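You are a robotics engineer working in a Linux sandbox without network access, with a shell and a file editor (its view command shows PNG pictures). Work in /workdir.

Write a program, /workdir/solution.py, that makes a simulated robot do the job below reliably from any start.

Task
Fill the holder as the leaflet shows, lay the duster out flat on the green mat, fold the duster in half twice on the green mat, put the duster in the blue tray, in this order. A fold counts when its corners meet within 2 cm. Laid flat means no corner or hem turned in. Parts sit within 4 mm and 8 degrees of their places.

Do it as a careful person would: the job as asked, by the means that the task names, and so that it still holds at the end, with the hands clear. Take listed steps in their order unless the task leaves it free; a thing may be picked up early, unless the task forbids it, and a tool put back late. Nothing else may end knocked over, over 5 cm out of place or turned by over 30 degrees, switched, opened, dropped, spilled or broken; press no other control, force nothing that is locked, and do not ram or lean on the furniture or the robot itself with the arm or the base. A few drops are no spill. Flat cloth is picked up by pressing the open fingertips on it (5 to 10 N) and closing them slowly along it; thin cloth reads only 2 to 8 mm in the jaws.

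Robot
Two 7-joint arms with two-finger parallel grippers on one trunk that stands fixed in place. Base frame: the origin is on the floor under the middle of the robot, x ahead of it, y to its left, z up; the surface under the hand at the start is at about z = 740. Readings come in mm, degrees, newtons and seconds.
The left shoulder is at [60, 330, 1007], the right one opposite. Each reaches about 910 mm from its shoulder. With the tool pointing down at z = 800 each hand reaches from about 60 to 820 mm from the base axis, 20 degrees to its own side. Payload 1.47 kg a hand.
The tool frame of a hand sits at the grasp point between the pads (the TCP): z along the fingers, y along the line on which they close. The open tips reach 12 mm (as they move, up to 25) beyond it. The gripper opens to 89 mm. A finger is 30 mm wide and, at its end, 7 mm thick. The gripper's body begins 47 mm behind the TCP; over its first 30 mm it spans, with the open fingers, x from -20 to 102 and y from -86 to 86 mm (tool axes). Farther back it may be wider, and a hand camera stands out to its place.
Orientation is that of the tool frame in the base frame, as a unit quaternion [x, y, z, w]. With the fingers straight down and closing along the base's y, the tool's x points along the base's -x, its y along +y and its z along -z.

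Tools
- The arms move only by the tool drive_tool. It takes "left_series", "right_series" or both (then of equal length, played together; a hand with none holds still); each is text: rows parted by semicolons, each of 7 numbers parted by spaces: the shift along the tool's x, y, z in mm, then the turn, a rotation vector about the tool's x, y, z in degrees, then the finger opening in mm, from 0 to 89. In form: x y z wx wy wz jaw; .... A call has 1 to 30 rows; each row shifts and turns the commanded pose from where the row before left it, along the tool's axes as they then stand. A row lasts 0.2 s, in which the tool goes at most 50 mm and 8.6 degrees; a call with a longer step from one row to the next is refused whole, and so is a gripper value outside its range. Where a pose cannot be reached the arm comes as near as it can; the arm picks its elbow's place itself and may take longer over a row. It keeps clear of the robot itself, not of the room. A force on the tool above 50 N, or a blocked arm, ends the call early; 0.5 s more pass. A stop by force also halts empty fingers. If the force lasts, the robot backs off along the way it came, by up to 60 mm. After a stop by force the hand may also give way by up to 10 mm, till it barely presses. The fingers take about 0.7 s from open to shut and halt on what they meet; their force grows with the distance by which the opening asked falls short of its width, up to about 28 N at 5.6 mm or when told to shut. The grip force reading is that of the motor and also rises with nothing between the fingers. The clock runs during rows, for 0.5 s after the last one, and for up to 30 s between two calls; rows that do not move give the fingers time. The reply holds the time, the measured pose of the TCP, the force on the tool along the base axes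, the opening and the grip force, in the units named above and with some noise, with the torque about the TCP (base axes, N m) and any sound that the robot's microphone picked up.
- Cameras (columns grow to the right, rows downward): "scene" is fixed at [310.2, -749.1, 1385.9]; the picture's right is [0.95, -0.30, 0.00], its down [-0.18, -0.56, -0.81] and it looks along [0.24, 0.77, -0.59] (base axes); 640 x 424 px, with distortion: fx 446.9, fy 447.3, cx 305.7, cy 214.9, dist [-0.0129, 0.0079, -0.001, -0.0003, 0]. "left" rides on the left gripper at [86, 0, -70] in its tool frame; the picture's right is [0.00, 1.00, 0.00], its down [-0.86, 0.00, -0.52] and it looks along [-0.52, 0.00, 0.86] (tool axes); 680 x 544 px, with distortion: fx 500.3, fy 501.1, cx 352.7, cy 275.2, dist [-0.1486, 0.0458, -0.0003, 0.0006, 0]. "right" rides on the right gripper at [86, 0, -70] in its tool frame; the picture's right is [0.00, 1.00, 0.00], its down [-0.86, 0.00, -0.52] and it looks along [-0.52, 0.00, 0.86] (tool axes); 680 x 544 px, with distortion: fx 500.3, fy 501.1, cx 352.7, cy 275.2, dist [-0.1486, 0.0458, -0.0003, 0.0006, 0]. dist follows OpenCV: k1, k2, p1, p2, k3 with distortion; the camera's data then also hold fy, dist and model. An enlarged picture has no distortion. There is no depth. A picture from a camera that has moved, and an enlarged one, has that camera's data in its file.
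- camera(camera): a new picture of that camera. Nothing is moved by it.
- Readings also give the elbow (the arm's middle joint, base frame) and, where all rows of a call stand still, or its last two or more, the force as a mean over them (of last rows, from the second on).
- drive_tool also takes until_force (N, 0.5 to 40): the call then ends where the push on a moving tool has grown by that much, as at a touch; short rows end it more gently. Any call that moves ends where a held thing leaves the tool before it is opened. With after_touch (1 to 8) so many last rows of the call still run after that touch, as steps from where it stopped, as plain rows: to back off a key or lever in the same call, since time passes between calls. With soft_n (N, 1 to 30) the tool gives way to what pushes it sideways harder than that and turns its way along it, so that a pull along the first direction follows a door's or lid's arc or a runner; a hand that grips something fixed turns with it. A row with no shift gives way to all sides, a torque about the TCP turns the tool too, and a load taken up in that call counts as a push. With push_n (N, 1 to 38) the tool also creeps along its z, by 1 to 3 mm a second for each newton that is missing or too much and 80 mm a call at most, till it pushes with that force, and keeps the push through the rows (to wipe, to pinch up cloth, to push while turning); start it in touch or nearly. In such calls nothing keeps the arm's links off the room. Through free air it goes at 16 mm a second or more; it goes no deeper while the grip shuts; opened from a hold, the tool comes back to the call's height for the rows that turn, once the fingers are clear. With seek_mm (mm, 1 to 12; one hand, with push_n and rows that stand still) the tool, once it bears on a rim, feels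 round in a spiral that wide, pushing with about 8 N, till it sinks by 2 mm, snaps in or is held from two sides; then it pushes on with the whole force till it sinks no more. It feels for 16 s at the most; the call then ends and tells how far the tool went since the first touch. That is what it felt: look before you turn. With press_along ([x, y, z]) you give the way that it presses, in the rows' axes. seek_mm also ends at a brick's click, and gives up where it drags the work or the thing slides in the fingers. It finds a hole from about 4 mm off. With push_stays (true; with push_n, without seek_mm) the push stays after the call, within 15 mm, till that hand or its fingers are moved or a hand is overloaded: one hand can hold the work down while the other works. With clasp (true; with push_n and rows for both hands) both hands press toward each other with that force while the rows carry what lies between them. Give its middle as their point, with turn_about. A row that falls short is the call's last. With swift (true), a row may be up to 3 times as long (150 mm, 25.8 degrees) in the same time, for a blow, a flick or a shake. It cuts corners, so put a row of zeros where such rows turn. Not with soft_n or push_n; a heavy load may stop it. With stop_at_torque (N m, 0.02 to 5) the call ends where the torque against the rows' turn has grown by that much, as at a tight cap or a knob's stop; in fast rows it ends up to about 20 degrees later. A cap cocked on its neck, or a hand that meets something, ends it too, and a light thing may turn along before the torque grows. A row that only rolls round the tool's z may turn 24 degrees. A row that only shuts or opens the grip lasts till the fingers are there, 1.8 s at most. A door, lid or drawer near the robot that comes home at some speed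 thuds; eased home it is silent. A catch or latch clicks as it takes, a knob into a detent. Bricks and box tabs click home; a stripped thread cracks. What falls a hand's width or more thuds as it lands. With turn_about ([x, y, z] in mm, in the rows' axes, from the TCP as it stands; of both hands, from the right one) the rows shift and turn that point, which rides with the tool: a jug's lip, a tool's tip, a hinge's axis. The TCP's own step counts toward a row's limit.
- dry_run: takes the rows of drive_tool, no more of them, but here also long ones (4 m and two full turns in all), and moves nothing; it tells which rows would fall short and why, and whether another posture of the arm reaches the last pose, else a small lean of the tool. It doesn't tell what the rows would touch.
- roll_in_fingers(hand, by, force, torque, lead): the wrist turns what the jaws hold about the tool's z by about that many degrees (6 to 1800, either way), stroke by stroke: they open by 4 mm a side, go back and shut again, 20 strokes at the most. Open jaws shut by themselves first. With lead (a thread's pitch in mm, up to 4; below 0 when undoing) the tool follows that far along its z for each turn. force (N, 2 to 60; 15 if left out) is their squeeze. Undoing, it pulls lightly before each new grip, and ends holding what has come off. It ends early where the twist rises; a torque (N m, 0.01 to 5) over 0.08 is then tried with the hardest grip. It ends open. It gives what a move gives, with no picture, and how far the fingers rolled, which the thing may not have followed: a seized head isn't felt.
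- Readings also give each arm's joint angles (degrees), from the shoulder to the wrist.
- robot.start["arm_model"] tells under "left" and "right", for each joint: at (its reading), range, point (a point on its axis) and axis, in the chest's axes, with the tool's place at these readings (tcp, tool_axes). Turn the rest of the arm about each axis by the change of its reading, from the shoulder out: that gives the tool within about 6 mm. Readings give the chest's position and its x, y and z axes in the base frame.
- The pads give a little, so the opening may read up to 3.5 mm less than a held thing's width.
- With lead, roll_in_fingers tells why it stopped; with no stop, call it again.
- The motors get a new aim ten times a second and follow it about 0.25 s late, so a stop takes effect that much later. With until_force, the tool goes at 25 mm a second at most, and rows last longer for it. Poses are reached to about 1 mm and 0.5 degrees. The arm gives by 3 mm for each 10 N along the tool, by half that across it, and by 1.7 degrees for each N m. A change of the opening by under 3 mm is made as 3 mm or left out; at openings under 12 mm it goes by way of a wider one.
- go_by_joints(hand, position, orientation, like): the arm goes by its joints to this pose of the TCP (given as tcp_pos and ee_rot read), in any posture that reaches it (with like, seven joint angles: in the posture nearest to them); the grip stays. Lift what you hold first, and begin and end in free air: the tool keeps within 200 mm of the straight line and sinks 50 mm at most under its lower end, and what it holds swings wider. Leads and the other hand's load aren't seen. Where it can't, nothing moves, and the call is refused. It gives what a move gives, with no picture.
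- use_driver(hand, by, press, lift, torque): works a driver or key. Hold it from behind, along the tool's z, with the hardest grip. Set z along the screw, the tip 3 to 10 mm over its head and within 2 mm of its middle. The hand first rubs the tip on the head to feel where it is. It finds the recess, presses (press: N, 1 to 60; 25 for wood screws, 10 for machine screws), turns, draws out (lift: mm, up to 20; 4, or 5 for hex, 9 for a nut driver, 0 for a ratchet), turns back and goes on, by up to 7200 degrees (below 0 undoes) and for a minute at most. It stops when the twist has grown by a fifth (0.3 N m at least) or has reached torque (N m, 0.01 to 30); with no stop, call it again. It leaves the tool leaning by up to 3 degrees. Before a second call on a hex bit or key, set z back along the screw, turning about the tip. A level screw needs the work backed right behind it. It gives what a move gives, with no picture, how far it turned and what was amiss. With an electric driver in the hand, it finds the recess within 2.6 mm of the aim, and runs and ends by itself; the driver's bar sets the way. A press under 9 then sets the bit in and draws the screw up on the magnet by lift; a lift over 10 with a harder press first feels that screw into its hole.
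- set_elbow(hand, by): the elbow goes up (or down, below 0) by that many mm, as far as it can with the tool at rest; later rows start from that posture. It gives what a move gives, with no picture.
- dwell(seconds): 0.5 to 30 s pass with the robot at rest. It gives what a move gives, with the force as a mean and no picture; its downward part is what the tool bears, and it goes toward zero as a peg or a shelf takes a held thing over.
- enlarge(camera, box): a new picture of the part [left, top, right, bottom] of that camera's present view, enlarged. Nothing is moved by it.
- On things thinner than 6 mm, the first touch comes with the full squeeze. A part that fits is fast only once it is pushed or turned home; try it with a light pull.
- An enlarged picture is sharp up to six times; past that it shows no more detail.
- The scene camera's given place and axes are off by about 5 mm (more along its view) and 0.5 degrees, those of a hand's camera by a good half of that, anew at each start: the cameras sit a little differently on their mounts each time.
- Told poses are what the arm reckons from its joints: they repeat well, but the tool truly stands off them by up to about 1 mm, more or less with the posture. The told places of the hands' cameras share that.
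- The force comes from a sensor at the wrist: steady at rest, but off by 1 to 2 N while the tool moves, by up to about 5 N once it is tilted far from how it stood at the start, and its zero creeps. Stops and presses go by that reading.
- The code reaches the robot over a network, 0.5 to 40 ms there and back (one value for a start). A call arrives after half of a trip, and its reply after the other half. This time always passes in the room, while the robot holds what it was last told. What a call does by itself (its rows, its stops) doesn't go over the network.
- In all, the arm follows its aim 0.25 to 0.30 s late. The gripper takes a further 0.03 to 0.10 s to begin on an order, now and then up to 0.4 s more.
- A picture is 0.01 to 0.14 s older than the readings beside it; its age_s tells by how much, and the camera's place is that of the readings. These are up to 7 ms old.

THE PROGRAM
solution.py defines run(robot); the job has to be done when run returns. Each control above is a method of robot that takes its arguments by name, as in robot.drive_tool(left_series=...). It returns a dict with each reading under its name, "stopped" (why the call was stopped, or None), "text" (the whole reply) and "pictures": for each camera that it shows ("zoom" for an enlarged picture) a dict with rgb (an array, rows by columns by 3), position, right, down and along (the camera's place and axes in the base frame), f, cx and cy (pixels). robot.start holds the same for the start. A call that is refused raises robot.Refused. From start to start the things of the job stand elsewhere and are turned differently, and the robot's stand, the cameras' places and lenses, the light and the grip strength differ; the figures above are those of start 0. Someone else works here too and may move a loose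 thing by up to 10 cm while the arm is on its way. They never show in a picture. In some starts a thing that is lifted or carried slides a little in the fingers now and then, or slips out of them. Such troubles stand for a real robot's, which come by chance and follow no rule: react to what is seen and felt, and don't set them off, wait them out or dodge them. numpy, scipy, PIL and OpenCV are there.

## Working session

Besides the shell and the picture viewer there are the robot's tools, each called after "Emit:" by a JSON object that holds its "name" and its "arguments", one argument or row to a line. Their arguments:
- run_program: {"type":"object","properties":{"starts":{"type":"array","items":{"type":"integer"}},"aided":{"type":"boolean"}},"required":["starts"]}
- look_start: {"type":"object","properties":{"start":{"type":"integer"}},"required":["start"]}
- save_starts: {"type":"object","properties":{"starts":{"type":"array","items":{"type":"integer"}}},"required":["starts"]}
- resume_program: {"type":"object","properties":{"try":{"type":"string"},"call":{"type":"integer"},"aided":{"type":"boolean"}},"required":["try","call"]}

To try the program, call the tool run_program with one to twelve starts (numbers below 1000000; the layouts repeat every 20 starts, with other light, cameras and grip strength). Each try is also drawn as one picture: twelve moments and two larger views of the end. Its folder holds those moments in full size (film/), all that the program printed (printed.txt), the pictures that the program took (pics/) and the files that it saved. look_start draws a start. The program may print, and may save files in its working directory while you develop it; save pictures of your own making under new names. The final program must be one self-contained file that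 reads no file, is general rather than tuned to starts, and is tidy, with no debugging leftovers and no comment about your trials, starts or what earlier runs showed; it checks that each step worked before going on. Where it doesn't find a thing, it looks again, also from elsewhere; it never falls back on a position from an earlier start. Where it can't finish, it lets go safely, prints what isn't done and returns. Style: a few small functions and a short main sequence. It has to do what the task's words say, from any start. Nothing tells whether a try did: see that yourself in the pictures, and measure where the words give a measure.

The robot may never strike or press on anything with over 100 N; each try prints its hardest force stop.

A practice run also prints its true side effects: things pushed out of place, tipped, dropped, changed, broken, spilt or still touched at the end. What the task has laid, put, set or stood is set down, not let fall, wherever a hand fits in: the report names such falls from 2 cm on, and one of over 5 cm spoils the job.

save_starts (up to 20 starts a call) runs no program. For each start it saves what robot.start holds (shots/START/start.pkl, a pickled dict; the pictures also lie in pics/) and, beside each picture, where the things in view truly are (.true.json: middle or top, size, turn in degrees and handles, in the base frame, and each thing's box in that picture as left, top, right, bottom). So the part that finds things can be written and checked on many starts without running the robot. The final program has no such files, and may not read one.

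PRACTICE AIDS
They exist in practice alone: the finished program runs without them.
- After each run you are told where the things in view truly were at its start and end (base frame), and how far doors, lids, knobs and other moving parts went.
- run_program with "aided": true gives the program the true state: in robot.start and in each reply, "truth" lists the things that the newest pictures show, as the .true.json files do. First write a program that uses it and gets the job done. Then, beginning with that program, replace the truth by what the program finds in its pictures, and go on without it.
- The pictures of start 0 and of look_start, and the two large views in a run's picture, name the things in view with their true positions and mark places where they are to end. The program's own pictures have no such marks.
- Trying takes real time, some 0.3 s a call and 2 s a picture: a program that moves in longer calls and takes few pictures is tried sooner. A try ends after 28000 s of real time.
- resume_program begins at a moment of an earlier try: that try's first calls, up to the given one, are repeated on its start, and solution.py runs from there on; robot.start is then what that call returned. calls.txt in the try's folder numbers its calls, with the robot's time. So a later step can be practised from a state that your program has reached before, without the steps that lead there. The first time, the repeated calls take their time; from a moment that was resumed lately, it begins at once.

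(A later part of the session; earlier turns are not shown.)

```bash
cd /workdir; wc -l src/*.py; cat src/1_head.py src/3_arms.py
```

```text
  142 src/1_head.py
  292 src/2_vision.py
  206 src/3_arms.py
  373 src/4_holder.py
  682 src/5_cloth.py
   70 src/6_main.py
  117 src/dev.py
   26 src/p.py
   22 src/q.py
   14 src/x.py
   31 src/y.py
 1975 total
"""Fill the wooden holder, then lay the duster flat, fold it twice and put it in the tray.

Lengths are in mm and angles in degrees, in the robot's base frame. A hand's pose is
(x, y, z, yaw, lean, roll), with the fingers straight down where lean and roll are 0.
"""
from collections import namedtuple
from contextlib import suppress
from copy import copy
from itertools import combinations, permutations, product

import cv2
import numpy as np
from scipy import ndimage
from scipy.optimize import least_squares
from scipy.spatial import cKDTree
from scipy.spatial.transform import Rotation

UP = np.array([0.0, 0.0, 1.0])
SIDE = {"left": 1, "right": -1}
OPEN = 89
CAMERA = np.array([86.0, 0.0, -70.0])
PLUMB_LEAN = -31
TABLE_Z, MAT_Z, HOLDER_Z = 740.0, 742.0, 768.0
MAT_SIZE, TRAY_SIZE, HOLDER_SIZE = (340, 340), (190, 190), (232, 58)
HOLE_DEPTH, HOLE_PLAY = 19, 0.8

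# A part is a stack of bands: (bottom, top, bottom radius, top radius, colour).
Part = namedtuple("Part", "name hole radius height grip_height key bands")
PARTS = (
    Part("spray bottle", -92, 17, 114, 67, 1,
         ((0, 20, 17, 17, "white"), (20, 68, 17, 17, "blue"), (68, 78, 17, 17, "white"),
          (78, 90, 17, 9, "white"), (90, 102, 9, 9, "black"), (102, 114, 6.5, 6.5, "white"))),
    Part("glue stick", -47, 11, 88, 74, 2,
         ((0, 12, 10.5, 10.5, "purple"), (12, 64, 11, 11, "white"), (64, 88, 10.7, 10.7, "purple"))),
    Part("grease pot", 3, 22, 48, 42, 1, ((0, 36, 22, 22, "cream"), (36, 48, 22.3, 22.3, "red"))),
    Part("oil bottle", 56, 14, 98, 48, 3,
         ((0, 23, 14, 14, "yellow"), (23, 54, 14, 14, "green"), (54, 58, 14, 14, "yellow"),
          (58, 68, 14, 7, "yellow"), (68, 76, 7.3, 7.3, "green"), (76, 98, 7.3, 2, "green"))),
    Part("nozzle tube", 97, 8, 64, 52, 0, ((0, 51, 8, 8, "yellow"), (51, 64, 8, 8, "black"))),
)

Flat = namedtuple("Flat", "centre yaw size")
Stance = namedtuple("Stance", "foot axis")


class Unfinished(Exception):
    """A step could not be done."""


# ---------------------------------------------------------------- geometry

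def unit(v):
    return v / np.maximum(np.linalg.norm(v, axis=-1, keepdims=True), 1e-9)


def length(v):
    return np.linalg.norm(v, axis=-1)


def wrap(angle):
    return (angle + 180) % 360 - 180


def heading(angle):
    angle = np.radians(angle)
    return np.stack([np.cos(angle), np.sin(angle), np.zeros_like(angle)], axis=-1)


def bearing(v):
    return np.degrees(np.arctan2(v[..., 1], v[..., 0]))


def at_height(point, z):
    return np.array([point[0], point[1], z], float)


def ramp(value, zero, one):
    return np.clip((value - zero) / (one - zero), 0, 1)


def grid(centre, half, step):
    """Level square grid of points, indexed [x, y]."""
    ticks = np.arange(-half, half + step / 2, step)
    x, y = np.meshgrid(ticks, ticks, indexing="ij")
    return centre + np.stack([x, y, np.zeros_like(x)], axis=-1)


def corners_of(flat):
    signs = np.array([[1, 1], [-1, 1], [-1, -1], [1, -1]])
    return flat.centre + (signs * flat.size / 2) @ heading([flat.yaw, flat.yaw + 90])


def outside(flat, points):
    """Level distance of points from a rectangle, below 0 inside it."""
    over = np.abs((points - flat.centre) @ heading([flat.yaw, flat.yaw + 90]).T) - np.divide(flat.size, 2)
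    return length(np.maximum(over, 0)) + np.minimum(over.max(axis=-1), 0)


def ring(axis, count):
    """Unit vectors all round an axis."""
    u = unit(np.cross(axis, UP if abs(axis[2]) < 0.7 else [1.0, 0, 0]))
    return heading(np.arange(count) * 360 / count)[:, :2] @ [u, np.cross(axis, u)]


def tool_axes(pose):
    """Rotation matrix whose columns are the tool's axes."""
    yaw, lean, roll = pose[-3:]
    return Rotation.from_euler("ZYX", [yaw, -lean, roll], degrees=True).as_matrix() * [-1, 1, -1]


def pose_of(place, axes):
    yaw, pitch, roll = Rotation.from_matrix(axes * [-1, 1, -1]).as_euler("ZYX", degrees=True)
    return np.array([*place, yaw, -pitch, roll])


def pose_with(tool_point, place, yaw, lean=0, roll=0):
    """The pose that brings a point given in the tool frame to a place."""
    return np.array([*(place - tool_axes((yaw, lean, roll)) @ tool_point), yaw, lean, roll])


def shifted(pose, shift):
    return np.array([*(pose[:3] + shift), *pose[3:]])


def tip_reach(jaw):
    """How far the fingertips stand beyond the TCP at an opening."""
    return np.sqrt(55 ** 2 - (jaw / 2 - 9) ** 2) - 30


def finger_boxes(jaw):
    """The fingers as boxes (x range, y range, z range) in the tool frame."""
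    tip, inner = tip_reach(jaw), jaw / 2
    return [((-wide, wide), (side * inner, side * (inner + thick)), (tip - back, tip - front))
            for side in (1, -1)
            for wide, thick, front, back in ((15, 7, 0, 20), (15, 13, 20, 42), (13, 22, 42, 54), (13, 34, 54, 72))]


def box_points(box, step):
    ticks = [np.linspace(a, b, int(abs(b - a) / step) + 2) for a, b in box]
    return np.stack(np.meshgrid(*ticks), axis=-1).reshape(-1, 3)


# ---------------------------------------------------------------- the arms

PLAIN_POSTURE = [-10, -35, 0, 135, 0, 63, 0]


def shoulder(hand):
    return np.array([60.0, 330.0 * SIDE[hand], 1007.0])


def other(hand):
    return "left" if hand == "right" else "right"


def easy_yaw(hand, place):
    """The yaw at which the wrist is in the middle of its range."""
    return bearing(place[:3] - shoulder(hand)) + 180 * SIDE[hand]


def strain(hand, pose):
    """How awkward a pose is for an arm; over 100 it is out of reach."""
    along = tool_axes(pose)[:, 2]
    flange = pose[:3] - 247 * along
    span = flange - shoulder(hand)
    wrist = span - 76 * unit(span - (span @ along) * along)
    stretch = length(wrist)
    elbow = np.arccos(np.clip((stretch ** 2 + 351 ** 2 - 298 ** 2) / (702 * stretch), -1, 1))
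    forearm = np.degrees(np.arcsin(wrist[2] / stretch) - elbow) - 13
    bend = forearm + 90 - np.degrees(np.arctan2(along @ heading(bearing(span)), -along[2]))
    twist = abs(wrap(pose[3] - easy_yaw(hand, flange)))
    return (max(0, stretch - 560) / 5 + max(0, 240 - stretch) / 3 + 100 * (not 160 < stretch < 635)
            + 30 * ramp(bend, 15, -5) + twist / 15 + 10 * max(0, twist - 158))


def gripper_boxes(jaw):
    """The fingers, knuckles, body, camera and plug as boxes in the tool frame."""
    knuckles = 68 + jaw / 5
    return np.array(finger_boxes(jaw) + [
        ((-11, 11), (-knuckles, knuckles), (-80, -38)), ((-24, 24), (-64, 64), (-80, -47)),
        ((-38, 38), (-60, 60), (-250, -80)), ((68, 106), (-22, 22), (-110, -58)), ((-70, 0), (-21, 21), (-150, -88))])


def clearance(pose, jaw, obstacles):
    """The gap between the gripper and a cloud of points, or 20 if it is wider."""
    boxes = gripper_boxes(jaw)
    local = (obstacles - pose[:3]) @ tool_axes(pose)
    local = local[((local > boxes.min(axis=(0, 2)) - 20) & (local < boxes.max(axis=(0, 2)) + 20)).all(axis=1)]
    over = np.abs(local[:, None] - boxes.mean(axis=2)) - np.ptp(boxes, axis=2) / 2
    return (length(np.maximum(over, 0)) + np.minimum(over.max(axis=2), 0)).min(initial=20)


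def crowding(pose, jaw, obstacles):
    """A cost for coming near things; over 100 the gripper would touch them."""
    gap = clearance(pose, jaw, obstacles)
    return max(0, 20 - gap) + 10 * max(0, 8 - gap)


def gripper_points(pose, jaw):
    return pose[:3] + np.vstack([box_points(box, 25) for box in gripper_boxes(jaw)]) @ tool_axes(pose).T


def hands_meet(steps, jaws):
    """Whether the two grippers would touch each other on their way through some poses."""
    gaps = [clearance(left, jaws["left"], gripper_points(right, jaws["right"]))
            for left, right in zip(steps["left"], steps["right"])]
    return min(gaps) < min(6, gaps[0] - 2)


def view_pose(hand, eye, yaw=180):
    """A pose within reach from which the camera looks down from eye, or from near it at the same spot."""
    back = unit(at_height(shoulder(hand), eye[2]) - eye)
    for retreat in range(0, 400, 20):
        slant = np.degrees(np.arctan2(retreat * back @ heading(yaw), eye[2] - TABLE_Z))
        pose = pose_with(CAMERA, eye + retreat * back, yaw, PLUMB_LEAN - slant)
        if strain(hand, pose) < 100:
            break
    return pose


def as_text(rows):
    return ";".join(" ".join(f"{value:.3f}" for value in row) for row in rows)


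class Arms:
    """Moves the two hands through poses and takes their pictures."""

    def __init__(self, robot):
        self.robot = robot
        self.state = robot.dwell(seconds=0.5)
        self.jaws = dict.fromkeys(SIDE, OPEN)
        self.white = {}
        self.unreached = {}

    def pose(self, hand):
        pose = pose_of(self.state[hand + "_tcp_pos"], Rotation.from_quat(self.state[hand + "_ee_rot"]).as_matrix())
        about = easy_yaw(hand, pose) + SIDE[hand] * self.state[hand + "_joint angles"][6]
        pose[3] = about + wrap(pose[3] - about)
        return pose

    def opening(self, hand):
        return float(np.clip(self.state[hand + "_opening"], 0, OPEN))

    def force(self, hand):
        return np.array(self.state.get(hand + "_mean force", self.state[hand + "_force"]))

    def drive(self, rows, **options):
        """Play rows for one or both hands; tell whether they ran to their end."""
        count = len(next(iter(rows.values())))
        for part in np.array_split(np.arange(count), -(-count // 30)):
            series = {hand + "_series": as_text([steps[k] for k in part]) for hand, steps in rows.items()}
            self.state = self.robot.drive_tool(**series, **options)
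            if self.state["stopped"]:
                return False
        return True

    def route(self, hand, path):
        route = np.vstack([self.unreached.get(hand, self.pose(hand)), path])
        for pose in route[1:]:
            pose[3] = easy_yaw(hand, pose) + wrap(pose[3] - easy_yaw(hand, pose))
        return route

    def rows(self, hand, poses):
        return [[*((b[:3] - a[:3]) @ tool_axes(a)),
                 *Rotation.from_matrix(tool_axes(a).T @ tool_axes(b)).as_rotvec(degrees=True),
                 self.jaws[hand]] for a, b in zip(poses, poses[1:])]

    def move(self, paths, speed=230, jaw=None, settle=0, **options):
        """Take each hand through its poses, in step with the other; tell whether they got there."""
        routes = {hand: self.route(hand, path) for hand, path in paths.items()}
        if jaw is not None:
            self.jaws.update(dict.fromkeys(paths, jaw))
        legs = np.diff(list(routes.values()), axis=1)
        needed = np.maximum(length(legs[..., :3]) / (0.2 * speed),
                            np.minimum(np.abs(legs[..., 3:]).sum(axis=-1), 1.3 * length(legs[..., 3:])) / 8.4)
        times = np.r_[0, np.cumsum(needed.max(axis=0) + 1e-6)]
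        ticks = np.linspace(0, times[-1], int(times[-1]) + 2)
        steps = {hand: [self.pose(hand)] * len(ticks) for hand in SIDE}
        for hand, route in routes.items():
            steps[hand] = list(np.stack([np.interp(ticks, times, column) for column in route.T], axis=1))
        if hands_meet(steps, self.jaws):
            return False
        rows = {hand: self.rows(hand, steps[hand] + steps[hand][-1:] * settle) for hand in routes}
        arrived = ran = self.drive(rows, **options)
        for hand, route in routes.items():
            self.unreached.pop(hand, None)
            if ran and hand + " hand out of reach" in self.state["text"]:
                self.unreached[hand] = route[-1]
                arrived = arrived and length(route[-1, :3] - self.pose(hand)[:3]) < 8
        return arrived

    def shift(self, hands, by, **options):
        return self.move({hand: shifted(self.pose(hand), by) for hand in hands}, **options)

    def grip(self, hands, jaw, steps=1, **options):
        rows = {hand: [[0] * 6 + [width] for width in [*np.linspace(self.opening(hand), jaw, steps + 1)[1:], jaw]]
                for hand in hands}
        self.jaws.update(dict.fromkeys(hands, jaw))
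        return self.drive(rows, **options)

    def press_down(self, hand, force, rows, **options):
        down = (-UP @ tool_axes(self.pose(hand))).tolist()
        return self.drive({hand: [[0] * 6 + [self.jaws[hand]]] * rows}, push_n=force, press_along=down, **options)

    def travel(self, poses, height=920, **options):
        """Go to poses by a way that stays over a height."""
        paths = {}
        for hand, goal in poses.items():
            ends = [self.pose(hand), goal]
            paths[hand] = [shifted(end, UP * max(0, height - end[2])) for end in ends] + [goal]
        return self.move(paths, **options)

    def travel_alone(self, hand, pose, **options):
        """Go to a pose while the other hand makes room."""
        away = {other(hand): self.rest_pose(other(hand))}
        if length(self.pose("left")[:3] - self.pose("right")[:3]) < 280:
            self.travel(away, **options)
        return self.travel({hand: pose, **away}, **options)

    def untwist(self):
        """Bring an empty arm that has wound itself up back into its plain posture."""
        for hand in SIDE:
            if np.abs(self.state[hand + "_joint angles"])[[0, 2, 4]].max() > 100:
                rest = self.rest_pose(hand)
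                self.travel_alone(hand, rest, height=1000)
                with suppress(self.robot.Refused):
                    self.state = self.robot.go_by_joints(
                        hand=hand, position=rest[:3].tolist(), like=PLAIN_POSTURE,
                        orientation=Rotation.from_matrix(tool_axes(rest)).as_quat().tolist())
                    self.unreached.pop(hand, None)

    @staticmethod
    def rest_pose(hand):
        return np.array([430, 400 * SIDE[hand], 1060, 180, -15, 0], float)

    def look(self, hand):
        shot = self.robot.camera(camera=hand)["pictures"][hand]
        if hand not in self.white:
            self.white[hand] = white_of(shot["rgb"])
        return Picture(shot, self.white[hand], self.pose(hand), self.opening(hand))

    def look_with_both(self, centre, height, apart=190, yaw=180):
        """Pictures from both hands, side by side over a place."""
        self.travel({hand: view_pose(hand, at_height(centre, TABLE_Z + height) + [0, side * apart, 0], side * yaw)
                     for hand, side in SIDE.items()}, jaw=OPEN, settle=1)
        return [self.look(hand) for hand in SIDE]
```

```bash
cd /workdir; sed -n 1,420p src/5_cloth.py
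```

```text
# ---------------------------------------------------------------- seeing the duster

DUSTER = 275
CLOTH_Z = 746.0
Corner = namedtuple("Corner", "tip inward angle sides")
Cloth = namedtuple("Cloth", "outline centre area corners frame whole")


def outline_corners(outline):
    """The pointed and the widest places of a closed outline that runs anticlockwise in steps of 1 mm."""
    before, after = np.roll(outline, 22, axis=0) - outline, np.roll(outline, -22, axis=0) - outline
    angles = (bearing(before) - bearing(after)) % 360
    places = list(np.flatnonzero((angles < 128) & (angles == ndimage.minimum_filter1d(angles, 41, mode="wrap"))))
    breadth = outline @ np.cross(longest_chord(outline), UP)
    places += [k for k in (np.argmin(breadth), np.argmax(breadth))
               if length(outline[places] - outline[k]).min(initial=99) > 40]
    corners = []
    for k in places:
        runs = [outline[(k + way * np.arange(4, 400)) % len(outline)] - outline[k] for way in (1, -1)]
        sides = [run[max((n for n in range(20, len(run), 6)
                          if np.abs(np.cross(run[:n], unit(run[n]))[:, 2]).max() < 3 + n / 30), default=15)] for run in runs]
        inward = bearing(runs[0][30]) + (bearing(runs[1][30]) - bearing(runs[0][30])) % 360 / 2
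        corners.append(Corner(outline[k], inward, angles[k], np.array(sides)))
    return corners


def longest_chord(outline):
    chords = (outline[::5] - outline[::5, None]).reshape(-1, 3)
    return chords[np.argmax(length(chords))]


def frame_of(outline):
    """Where the four edges of a roughly rectangular outline meet: far left, near left, near right, far right."""
    box = cv2.boxPoints(cv2.minAreaRect(outline[:, :2].astype(np.float32)))
    frame = np.c_[box, outline[:4, 2]]
    frame = frame[np.argsort(bearing(frame - frame.mean(axis=0)))]
    frame = np.roll(frame, -np.argmin(unit(edges_of(frame))[:, 0]), axis=0)
    for _ in range(3):
        normals = np.cross(unit(edges_of(frame)), UP)[:, :2]
        for k, corner in enumerate(frame):
            distances = length(outline - corner)
            nearby = outline[distances < distances.min() + 55, :2]
            both = normals[[k - 1, k]]
            corner[:2] = np.linalg.lstsq(both, (nearby @ both.T).max(axis=0), rcond=None)[0]
    return frame


def edges_of(frame):
    return np.roll(frame, -1, axis=0) - frame


def see_cloth(picture, table):
    """The duster's outline on the table as one picture shows it, or None."""
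    points = grid(picture.on_level(picture.eye + picture.axes[2], CLOTH_Z), 450, 1)
    pixels = picture.pixels(points)
    shown = picture.clear.copy()
    holder = [corners_of(table.holder._replace(size=np.add(HOLDER_SIZE, 6))) - depth * UP for depth in (0, 28)]
    solids = [np.vstack(holder)] + [np.vstack([table.hole(part) + ring(UP, 12) * (part.radius + 6) + level * UP
                                               for level in (0, part.height - 12)]) for part in PARTS]
    for solid in solids:
        cv2.fillConvexPoly(shown, cv2.convexHull(picture.pixels(solid).astype(np.int32)), 0)
    mask = ndimage.binary_opening(sample(picture.colours["yellow"] * shown, pixels) > 0.5)
    contours, _ = cv2.findContours(mask.T.astype(np.uint8), cv2.RETR_EXTERNAL, cv2.CHAIN_APPROX_NONE)
    contour = max(contours, key=cv2.contourArea, default=None)
    if contour is None or cv2.contourArea(contour) < 2500:
        return None
    cells = tuple(contour[::1 if cv2.contourArea(contour, True) > 0 else -1, 0].T)
    hidden = ndimage.binary_dilation(sample(picture.clear, pixels) < 0.5, iterations=3, border_value=1)[cells]
    rim = ndimage.gaussian_filter1d(points[cells], 1.2, axis=0, mode="wrap")
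    along = np.r_[0, np.cumsum(length(np.diff(rim, axis=0)))]
    outline = np.stack([np.interp(np.arange(along[-1]), along, column) for column in rim.T], axis=1)
    corners = [corner for corner in outline_corners(outline)
               if length(rim[hidden] - corner.tip).min(initial=99) > 12 and corner.tip[0] > table.near_edge() + 6]
    moments = cv2.moments(contour)
    centre = points[0, 0] + [moments["m10"] / moments["m00"], moments["m01"] / moments["m00"], 0]
    return Cloth(outline, centre, moments["m00"], corners, frame_of(outline), hidden.sum() < 10)


def look_at_cloth(arms, table):
    """Look down on the whole duster, from as many places as it takes."""
    arms.untwist()
    if table.duster is None:
        table.duster = np.median([*table.heap, table.mat.centre], axis=0)
    elsewhere = iter(table.mat.centre + [x, y, 0] for x, y in product((0, -150, 200), (0, 280, -280)))
    for height in (470,) + (560,) * 8:
        aim = table.duster
        hand = "left" if aim[1] > 0 else "right"
        eye = at_height(aim, TABLE_Z + height) - [0.12 * height, 0, 0]
        arms.travel_alone(hand, view_pose(hand, eye), jaw=OPEN, settle=1)
        cloth = see_cloth(arms.look(hand), table)
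        table.duster = cloth.centre if cloth else next(elsewhere)
        if cloth and (cloth.whole or height > 500 and length(aim - cloth.centre) < 15):
            return cloth
    raise Unfinished("the duster was not found")


def dents(cloth):
    """How much is missing from the outline at each corner of its frame."""
    return length(cloth.outline - cloth.frame[:, None]).min(axis=1)


def openness(cloth):
    """The share of the duster that shows from above."""
    return cloth.area / DUSTER ** 2


def hem_spots(cloth):
    """The four corners of the frame and the middles of its four edges."""
    return np.vstack([cloth.frame, cloth.frame + edges_of(cloth.frame) / 2])


def flaws(cloth):
    """How much of a spread duster seems to be turned in at each of its hem spots."""
    middles, edges = hem_spots(cloth)[4:], edges_of(cloth.frame)
    hems = cloth.outline[np.argmin(length(cloth.outline - middles[:, None]), axis=1)]
    short = DUSTER - length(edges)
    narrow = DUSTER - length(hems - np.roll(hems, 2, axis=0))
    hollow = ((middles - hems) * np.cross(unit(edges), UP)).sum(axis=1)
    return np.r_[np.max([dents(cloth), short - 4, np.roll(short, 1) - 4], axis=0), np.maximum(narrow - 8, hollow - 4)]


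def misfit(cloth, size):
    """By how much the outline is farther from a full rectangle of a size than corners that meet would leave it."""
    over = np.sort(length(edges_of(cloth.frame))) - np.repeat(size, 2)
    return max(over.max() - 12, -over.min() - 14, dents(cloth).max() - 12, 100 * (0.86 - cloth.area / np.prod(size)))


def lies_alike(before, after):
    """Whether the duster has kept its shape."""
    sides = [np.sort(length(edges_of(cloth.frame))) for cloth in (before, after)]
    return np.abs(sides[1] - sides[0]).max() < 12 and dents(after).max() < dents(before).max() + 5


# ---------------------------------------------------------------- handling the duster

BITE, AJAR, NUDGE = 36, 16, 30
PRESS = 6.5
LEANS = [(lean, 0) for lean in (0, -12, 12, -24, 24, -36, 36)]
TILTS = sorted(product((0, -15, 15, -35, 35), repeat=2), key=lambda tilt: np.hypot(*tilt))

# A pinch starts at a pose with the fingers a bite apart, and drifts by a shift while they close.
Pinch = namedtuple("Pinch", "cost pose bite drift press", defaults=(0 * UP, PRESS))


def cheapest(plans):
    return min(plans, key=lambda plan: plan[0])


def fingertips(pose):
    return pose[:3] + tool_axes(pose)[:, 2] * tip_reach(0)


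def tip_pose(place, *angles):
    """The pose with the shut fingertips over a place and their lowest corner at its height."""
    return pose_with([0, 0, tip_reach(0)], place + UP * (np.abs(tool_axes(angles)[2, :2]) @ [15, 7]), *angles)


def easy_pose(hand, place, yaw, obstacles, tilts=TILTS, jaw=BITE):
    """The cost and the pose of the most upright way to bring the fingertips to a place and shut them there."""
    best = (np.inf, None)
    for tilt in tilts:
        pose = tip_pose(place, yaw, *tilt)
        cost = 0.7 * np.hypot(*tilt) + strain(hand, pose)
        if cost < best[0]:
            best = cheapest([best, (cost + max(crowding(pose, width, obstacles) for width in {0, jaw}), pose)])
    return best


def walled(obstacles, place, partner):
    """The obstacles and a wall that keeps a hand at a place clear of the other hand at its own."""
    toward = unit(partner - place)
    wall = grid(np.zeros(3), 160, 16).reshape(-1, 3) @ [np.cross(toward, UP), UP, toward]
    return np.vstack([obstacles, wall + (place + partner) / 2 - 10 * toward + 170 * UP])


def turn_cost(hand, poses):
    """A cost for a hand that would have to turn the long way round between poses."""
    yaws = [easy_yaw(hand, pose) + wrap(pose[3] - easy_yaw(hand, pose)) for pose in poses]
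    return 200 * (np.abs(np.diff(yaws)) > 180).sum()


def holding(arms, hands):
    """Those of the hands that have cloth between their fingers."""
    return [hand for hand in hands if arms.jaws[hand] == 0 and arms.opening(hand) > 0.9]


def span(arms):
    return fingertips(arms.pose("left")) - fingertips(arms.pose("right"))


def parted(poses, by):
    """The poses of the hands, a distance farther apart."""
    middle = np.mean([fingertips(pose) for pose in poses.values()], axis=0)
    return {hand: shifted(pose, unit(at_height(fingertips(pose) - middle, 0)) * by / 2) for hand, pose in poses.items()}


def poses_of(arms, hands, rise=0):
    return {hand: shifted(arms.pose(hand), rise * UP) for hand in hands}


def way_out(hand, pose):
    """The poses over a pose and beside that, through which a hand comes and goes while the other one is near."""
    high = shifted(pose, max(0, 900 - pose[2]) * UP)
    return [high, shifted(high, [min(0, 560 - high[0]), 110 * SIDE[hand], 0])]


def approach(arms, pinches, above):
    """Bring the hands over their pinches; tell whether they got there."""
    overs = {hand: shifted(pinch.pose, above * UP) for hand, pinch in pinches.items()}
    arms.jaws.update({hand: pinch.bite for hand, pinch in pinches.items()})
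    if len(overs) == 1:
        return arms.travel_alone(*overs.popitem(), height=900)
    ways = {hand: way_out(hand, pose) for hand, pose in overs.items()}
    if (hands_meet({hand: np.linspace(way[1], way[0], 6) for hand, way in ways.items()}, arms.jaws)
            or not arms.travel({hand: way[1] for hand, way in ways.items()}, 900)):
        return False
    arrived = arms.move({hand: [way[0], overs[hand]] for hand, way in ways.items()})
    if not arrived:
        arms.move(ways)
    return arrived


def slide_fingers(arms, drifts, jaw=0, **options):
    """Bring the fingers slowly to an opening with their tips at one height, while each hand drifts by its shift."""
    count = int(max(abs(arms.opening(hand) - jaw) for hand in drifts) / 4.4) or 1
    rows = {}
    for hand, drift in drifts.items():
        widths = np.linspace(arms.opening(hand), jaw, count + 1)
        x, y, z = drift @ tool_axes(arms.pose(hand)) / count
        rows[hand] = [[x, y, z + tip_reach(a) - tip_reach(b), 0, 0, 0, b] for a, b in zip(widths, widths[1:])]
        rows[hand].append([0] * 6 + [jaw])
        arms.jaws[hand] = jaw
    arms.drive(rows, **options)


def rub_fingers(arms, pinches, jaw=0):
    """Slide the fingers while they press on the cloth."""
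    press = min(pinch.press for pinch in pinches.values())
    arms.drive({hand: [[0] * 6 + [arms.jaws[hand]]] * 4 for hand in pinches}, push_n=press)
    slide_fingers(arms, {hand: pinch.drift for hand, pinch in pinches.items()}, jaw, push_n=press)


def pinch_once(arms, pinches, wider=0):
    arms.jaws.update({hand: pinch.bite + wider for hand, pinch in pinches.items()})
    arms.move({hand: [shifted(pinch.pose, 14 * UP), shifted(pinch.pose, -16 * UP)]
               for hand, pinch in pinches.items()}, speed=25, until_force=3)
    rub_fingers(arms, pinches)
    arms.shift(pinches, 18 * UP, speed=60)


def pinch_up(arms, pinches):
    """Pinch the cloth, with a wider bite for a hand that misses; tell whether every hand holds some."""
    for wider in (0, 12):
        empty = {hand: pinch for hand, pinch in pinches.items() if not holding(arms, [hand])}
        if empty:
            pinch_once(arms, empty, wider)
    return len(holding(arms, pinches)) == len(pinches)


def pinch_doubled(arms, pinches):
    """Pinch a halved duster at its fold, then at its hems till the jaws hold both; tell whether they do."""
    near, far = sorted(pinches, key=lambda hand: pinches[hand].pose[0])
    if not pinch_up(arms, {far: pinches[far]}):
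        return False
    arms.shift([far], 10 * UP, speed=60)
    for wider in (0, 0, 4, 8):
        pinch_once(arms, {near: pinches[near]}, wider)
        if 3.2 < arms.opening(near) < 6.2:
            return True
        arms.shift([near], -24 * UP, speed=25, until_force=3)
        rub_fingers(arms, {near: pinches[near]}, pinches[near].bite + wider + 6)
    return False


def withdraw(arms, hands):
    arms.move({hand: way_out(hand, arms.pose(hand)) for hand in hands}, speed=180)


def release(arms, hands, onward=0 * UP):
    """Open the fingers, brush what they held over by a shift, and withdraw."""
    arms.grip(hands, 26, steps=2)
    arms.shift(hands, onward + 6 * UP, speed=80)
    withdraw(arms, hands)


def take_cloth(arms, pinches, doubled=False):
    """Pinch the cloth with every hand, or else leave it as it lay; tell whether it is held."""
    held = (pinch_doubled if doubled else pinch_up)(arms, pinches)
    if not held:
        release(arms, pinches)
    return held


# ---------------------------------------------------------------- laying the duster flat

def plan_place(table, width=DUSTER):
    """The cost and the middle of a free place for the duster, as much on the mat as can be."""
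    size = (DUSTER, width)
    cover = box_points([(-side / 2, side / 2) for side in (*size, 0)], 15)
    shifts = grid(np.zeros(3), 90, 5).reshape(-1, 3)
    places = table.mat.centre + shifts
    holder, tray = (outside(flat, places[:, None] + cover).min(axis=1) for flat in (table.holder, table.tray))
    off_mat = np.maximum(np.abs(shifts[:, :2]) - np.subtract(MAT_SIZE, size) / 2 + 8, 0)
    cost = (0.2 * length(shifts) + off_mat.sum(axis=1) + 4 * np.maximum(off_mat[:, 0] - 12, 0)
            + 0.5 * np.maximum(65 - holder, 0) + 6 * np.maximum(14 - holder, 0)
            + 0.5 * np.maximum(40 + (DUSTER - width) / 3 - tray, 0) + 4 * np.maximum(16 - tray, 0))
    return cost.min(), at_height(places[np.argmin(cost)], CLOTH_Z)


def laying_place(table, width=DUSTER):
    return plan_place(table, width)[1]


def plan_nudge(table, name, quarter):
    """What the duster's place would cost with the tray or the holder pushed a little by one side, and how to push."""
    flat, after = getattr(table, name), copy(table)
    way = heading(flat.yaw + 90 * quarter)
    setattr(after, name, flat._replace(centre=flat.centre + NUDGE * way))
    bounds = Flat(table.mat.centre + [20, 0, 0], 0, (420, 780))
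    if outside(bounds, corners_of(getattr(after, name))).max() > 0:
        return np.inf, name, way, None, None
    place = at_height(flat.centre - way * (flat.size[quarter % 2] / 2 + 28), TABLE_Z + 10)
    obstacles, jaw = table.obstacles(), min(70, flat.size[1 - quarter % 2] - 22)
    obstacles[obstacles[:, 2] > HOLDER_Z + 5] -= 15 * way
    cost, pose, hand = cheapest((*easy_pose(hand, place, bearing(way) + flip, obstacles, LEANS[:3], jaw), hand)
                                for hand, flip in product(SIDE, (0, 180)))
    return plan_place(after)[0] + max(0, cost - 60), name, way, hand, Pinch(cost, pose, jaw)


def make_room(arms, table):
    """Where the tray or the holder leaves too little of the mat for the duster, slide it aside by a little."""
    look_at_tray(arms, table)
    before, _ = plan_place(table)
    if before > 60 and not table.nudged:
        after, name, way, hand, push = cheapest(plan_nudge(table, *how) for how in product(("tray", "holder"), range(4)))
        if after < before - 25 and approach(arms, {hand: push}, 40):
            if arms.move({hand: push.pose}, speed=25, until_force=4):
                arms.shift([hand], (NUDGE + 13) * way, speed=20, until_force=12)
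            arms.shift([hand], -15 * way, speed=60)
            withdraw(arms, [hand])
            table.nudged = True
            look_at_tray(arms, table)
            fill_holder(arms, table)


def corner_pinches(hand, corner, point, line, obstacles):
    """The ways to pinch a corner at a point, into a pleat that runs about along a line."""
    for flip, turn in product((0, 180), (0, -25, 25, -50, 50)):
        cost, pose = easy_pose(hand, point, line + flip + turn, obstacles, LEANS)
        across = tool_axes(pose)[:, 1]
        yield Pinch(cost + abs(turn) / 2, pose, BITE, 0.45 * BITE * across * (across @ heading(corner.inward)))


def trail_path(table, hand, pose):
    """The cost and the poses of a way to lift the duster with one hand and trail it across the mat."""
    obstacles, place, side = table.obstacles(), laying_place(table), SIDE[hand]
    way = [at_height(fingertips(pose), 940)]
    way += [place + [x, 50 + side * y, z] for x, y, z in ((-20, -170, 360), (-35, 150, 35), (-35, 175, 10))]
    costs, path = zip(*(easy_pose(hand, point, side * 90, obstacles) for point in way))
    return max(costs), [shifted(pose, max(0, 900 - pose[2]) * UP), *path]


def trail_across(arms, table, hand):
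    arms.move({hand: trail_path(table, hand, arms.pose(hand))[1]}, speed=140)
    release(arms, [hand], 20 * heading(SIDE[hand] * 90))
    table.duster, table.trailed = laying_place(table), heading(SIDE[hand] * 90)


def drag_out(arms, table, corner):
    """Lift the duster by one corner and trail it across the mat; tell whether that was tried."""
    obstacles, point = table.obstacles(), corner.tip + 12 * heading(corner.inward)
    _, hand, pinch = cheapest((pinch.cost - 15 * side, hand, pinch) for hand, side in SIDE.items()
                              for pinch in corner_pinches(hand, corner, point, corner.inward, obstacles))
    if pinch.cost > 100 or not approach(arms, {hand: pinch}, 45):
        return False
    if take_cloth(arms, {hand: pinch}):
        trail_across(arms, table, hand)
    return True


def salvage(arms, table):
    """If the duster hangs from a hand where it should lie, trail it onto the mat; tell whether it did."""
    for hand in holding(arms, SIDE):
        if fingertips(arms.pose(hand))[2] > CLOTH_Z + 40:
            release(arms, [other(hand)])
            arms.travel({other(hand): arms.rest_pose(other(hand))})
            trail_across(arms, table, hand)
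            return True
    return False


def abreast(table, yaws, middle, width, jaw=BITE):
    """The cost and the poses of the hands side by side, with their fingertips a width apart."""
    obstacles = table.obstacles()
    places = {hand: middle + [0, side * width / 2, 0] for hand, side in SIDE.items()}
    plans = {hand: easy_pose(hand, place, yaws[hand], walled(obstacles, place, places[other(hand)]), jaw=jaw)
             for hand, place in places.items()}
    return sum(plan[0] for plan in plans.values()), {hand: plan[1] for hand, plan in plans.items()}


def arm_gap(hand, place, partner):
    """How near the arm that reaches for a place passes by the other hand."""
    return length(np.linspace(shoulder(hand), place, 30)[:-6, :2] - partner[:2]).min()


def plan_spread(table, cloth, pair, deep):
    """The cost, the pinches, the turn that brings the hands abreast and the way to trail, for a left and a right corner.

    An open duster is trailed so that it turns over: what the pinches have bent under then lies on top.
    """
    line = unit(pair[0].tip - pair[1].tip)
    points = {hand: corner.tip + (34 if deep and corner.angle > 68 else 8) * heading(corner.inward) - 9 * side * line
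              for (hand, side), corner in zip(SIDE.items(), pair)}
    turn = wrap(90 - bearing(points["left"] - points["right"]))
    way = np.sign((cloth.centre - pair[0].tip) @ np.cross(line, UP)) if openness(cloth) > 0.62 else 1
    if abs(turn) > 100:
        return np.inf, None, turn, way
    obstacles, place = table.obstacles(), laying_place(table)
    cost, pinches = abs(turn) / 4 + 25 * (way < 0), {}
    for (hand, side), corner in zip(SIDE.items(), pair):
```

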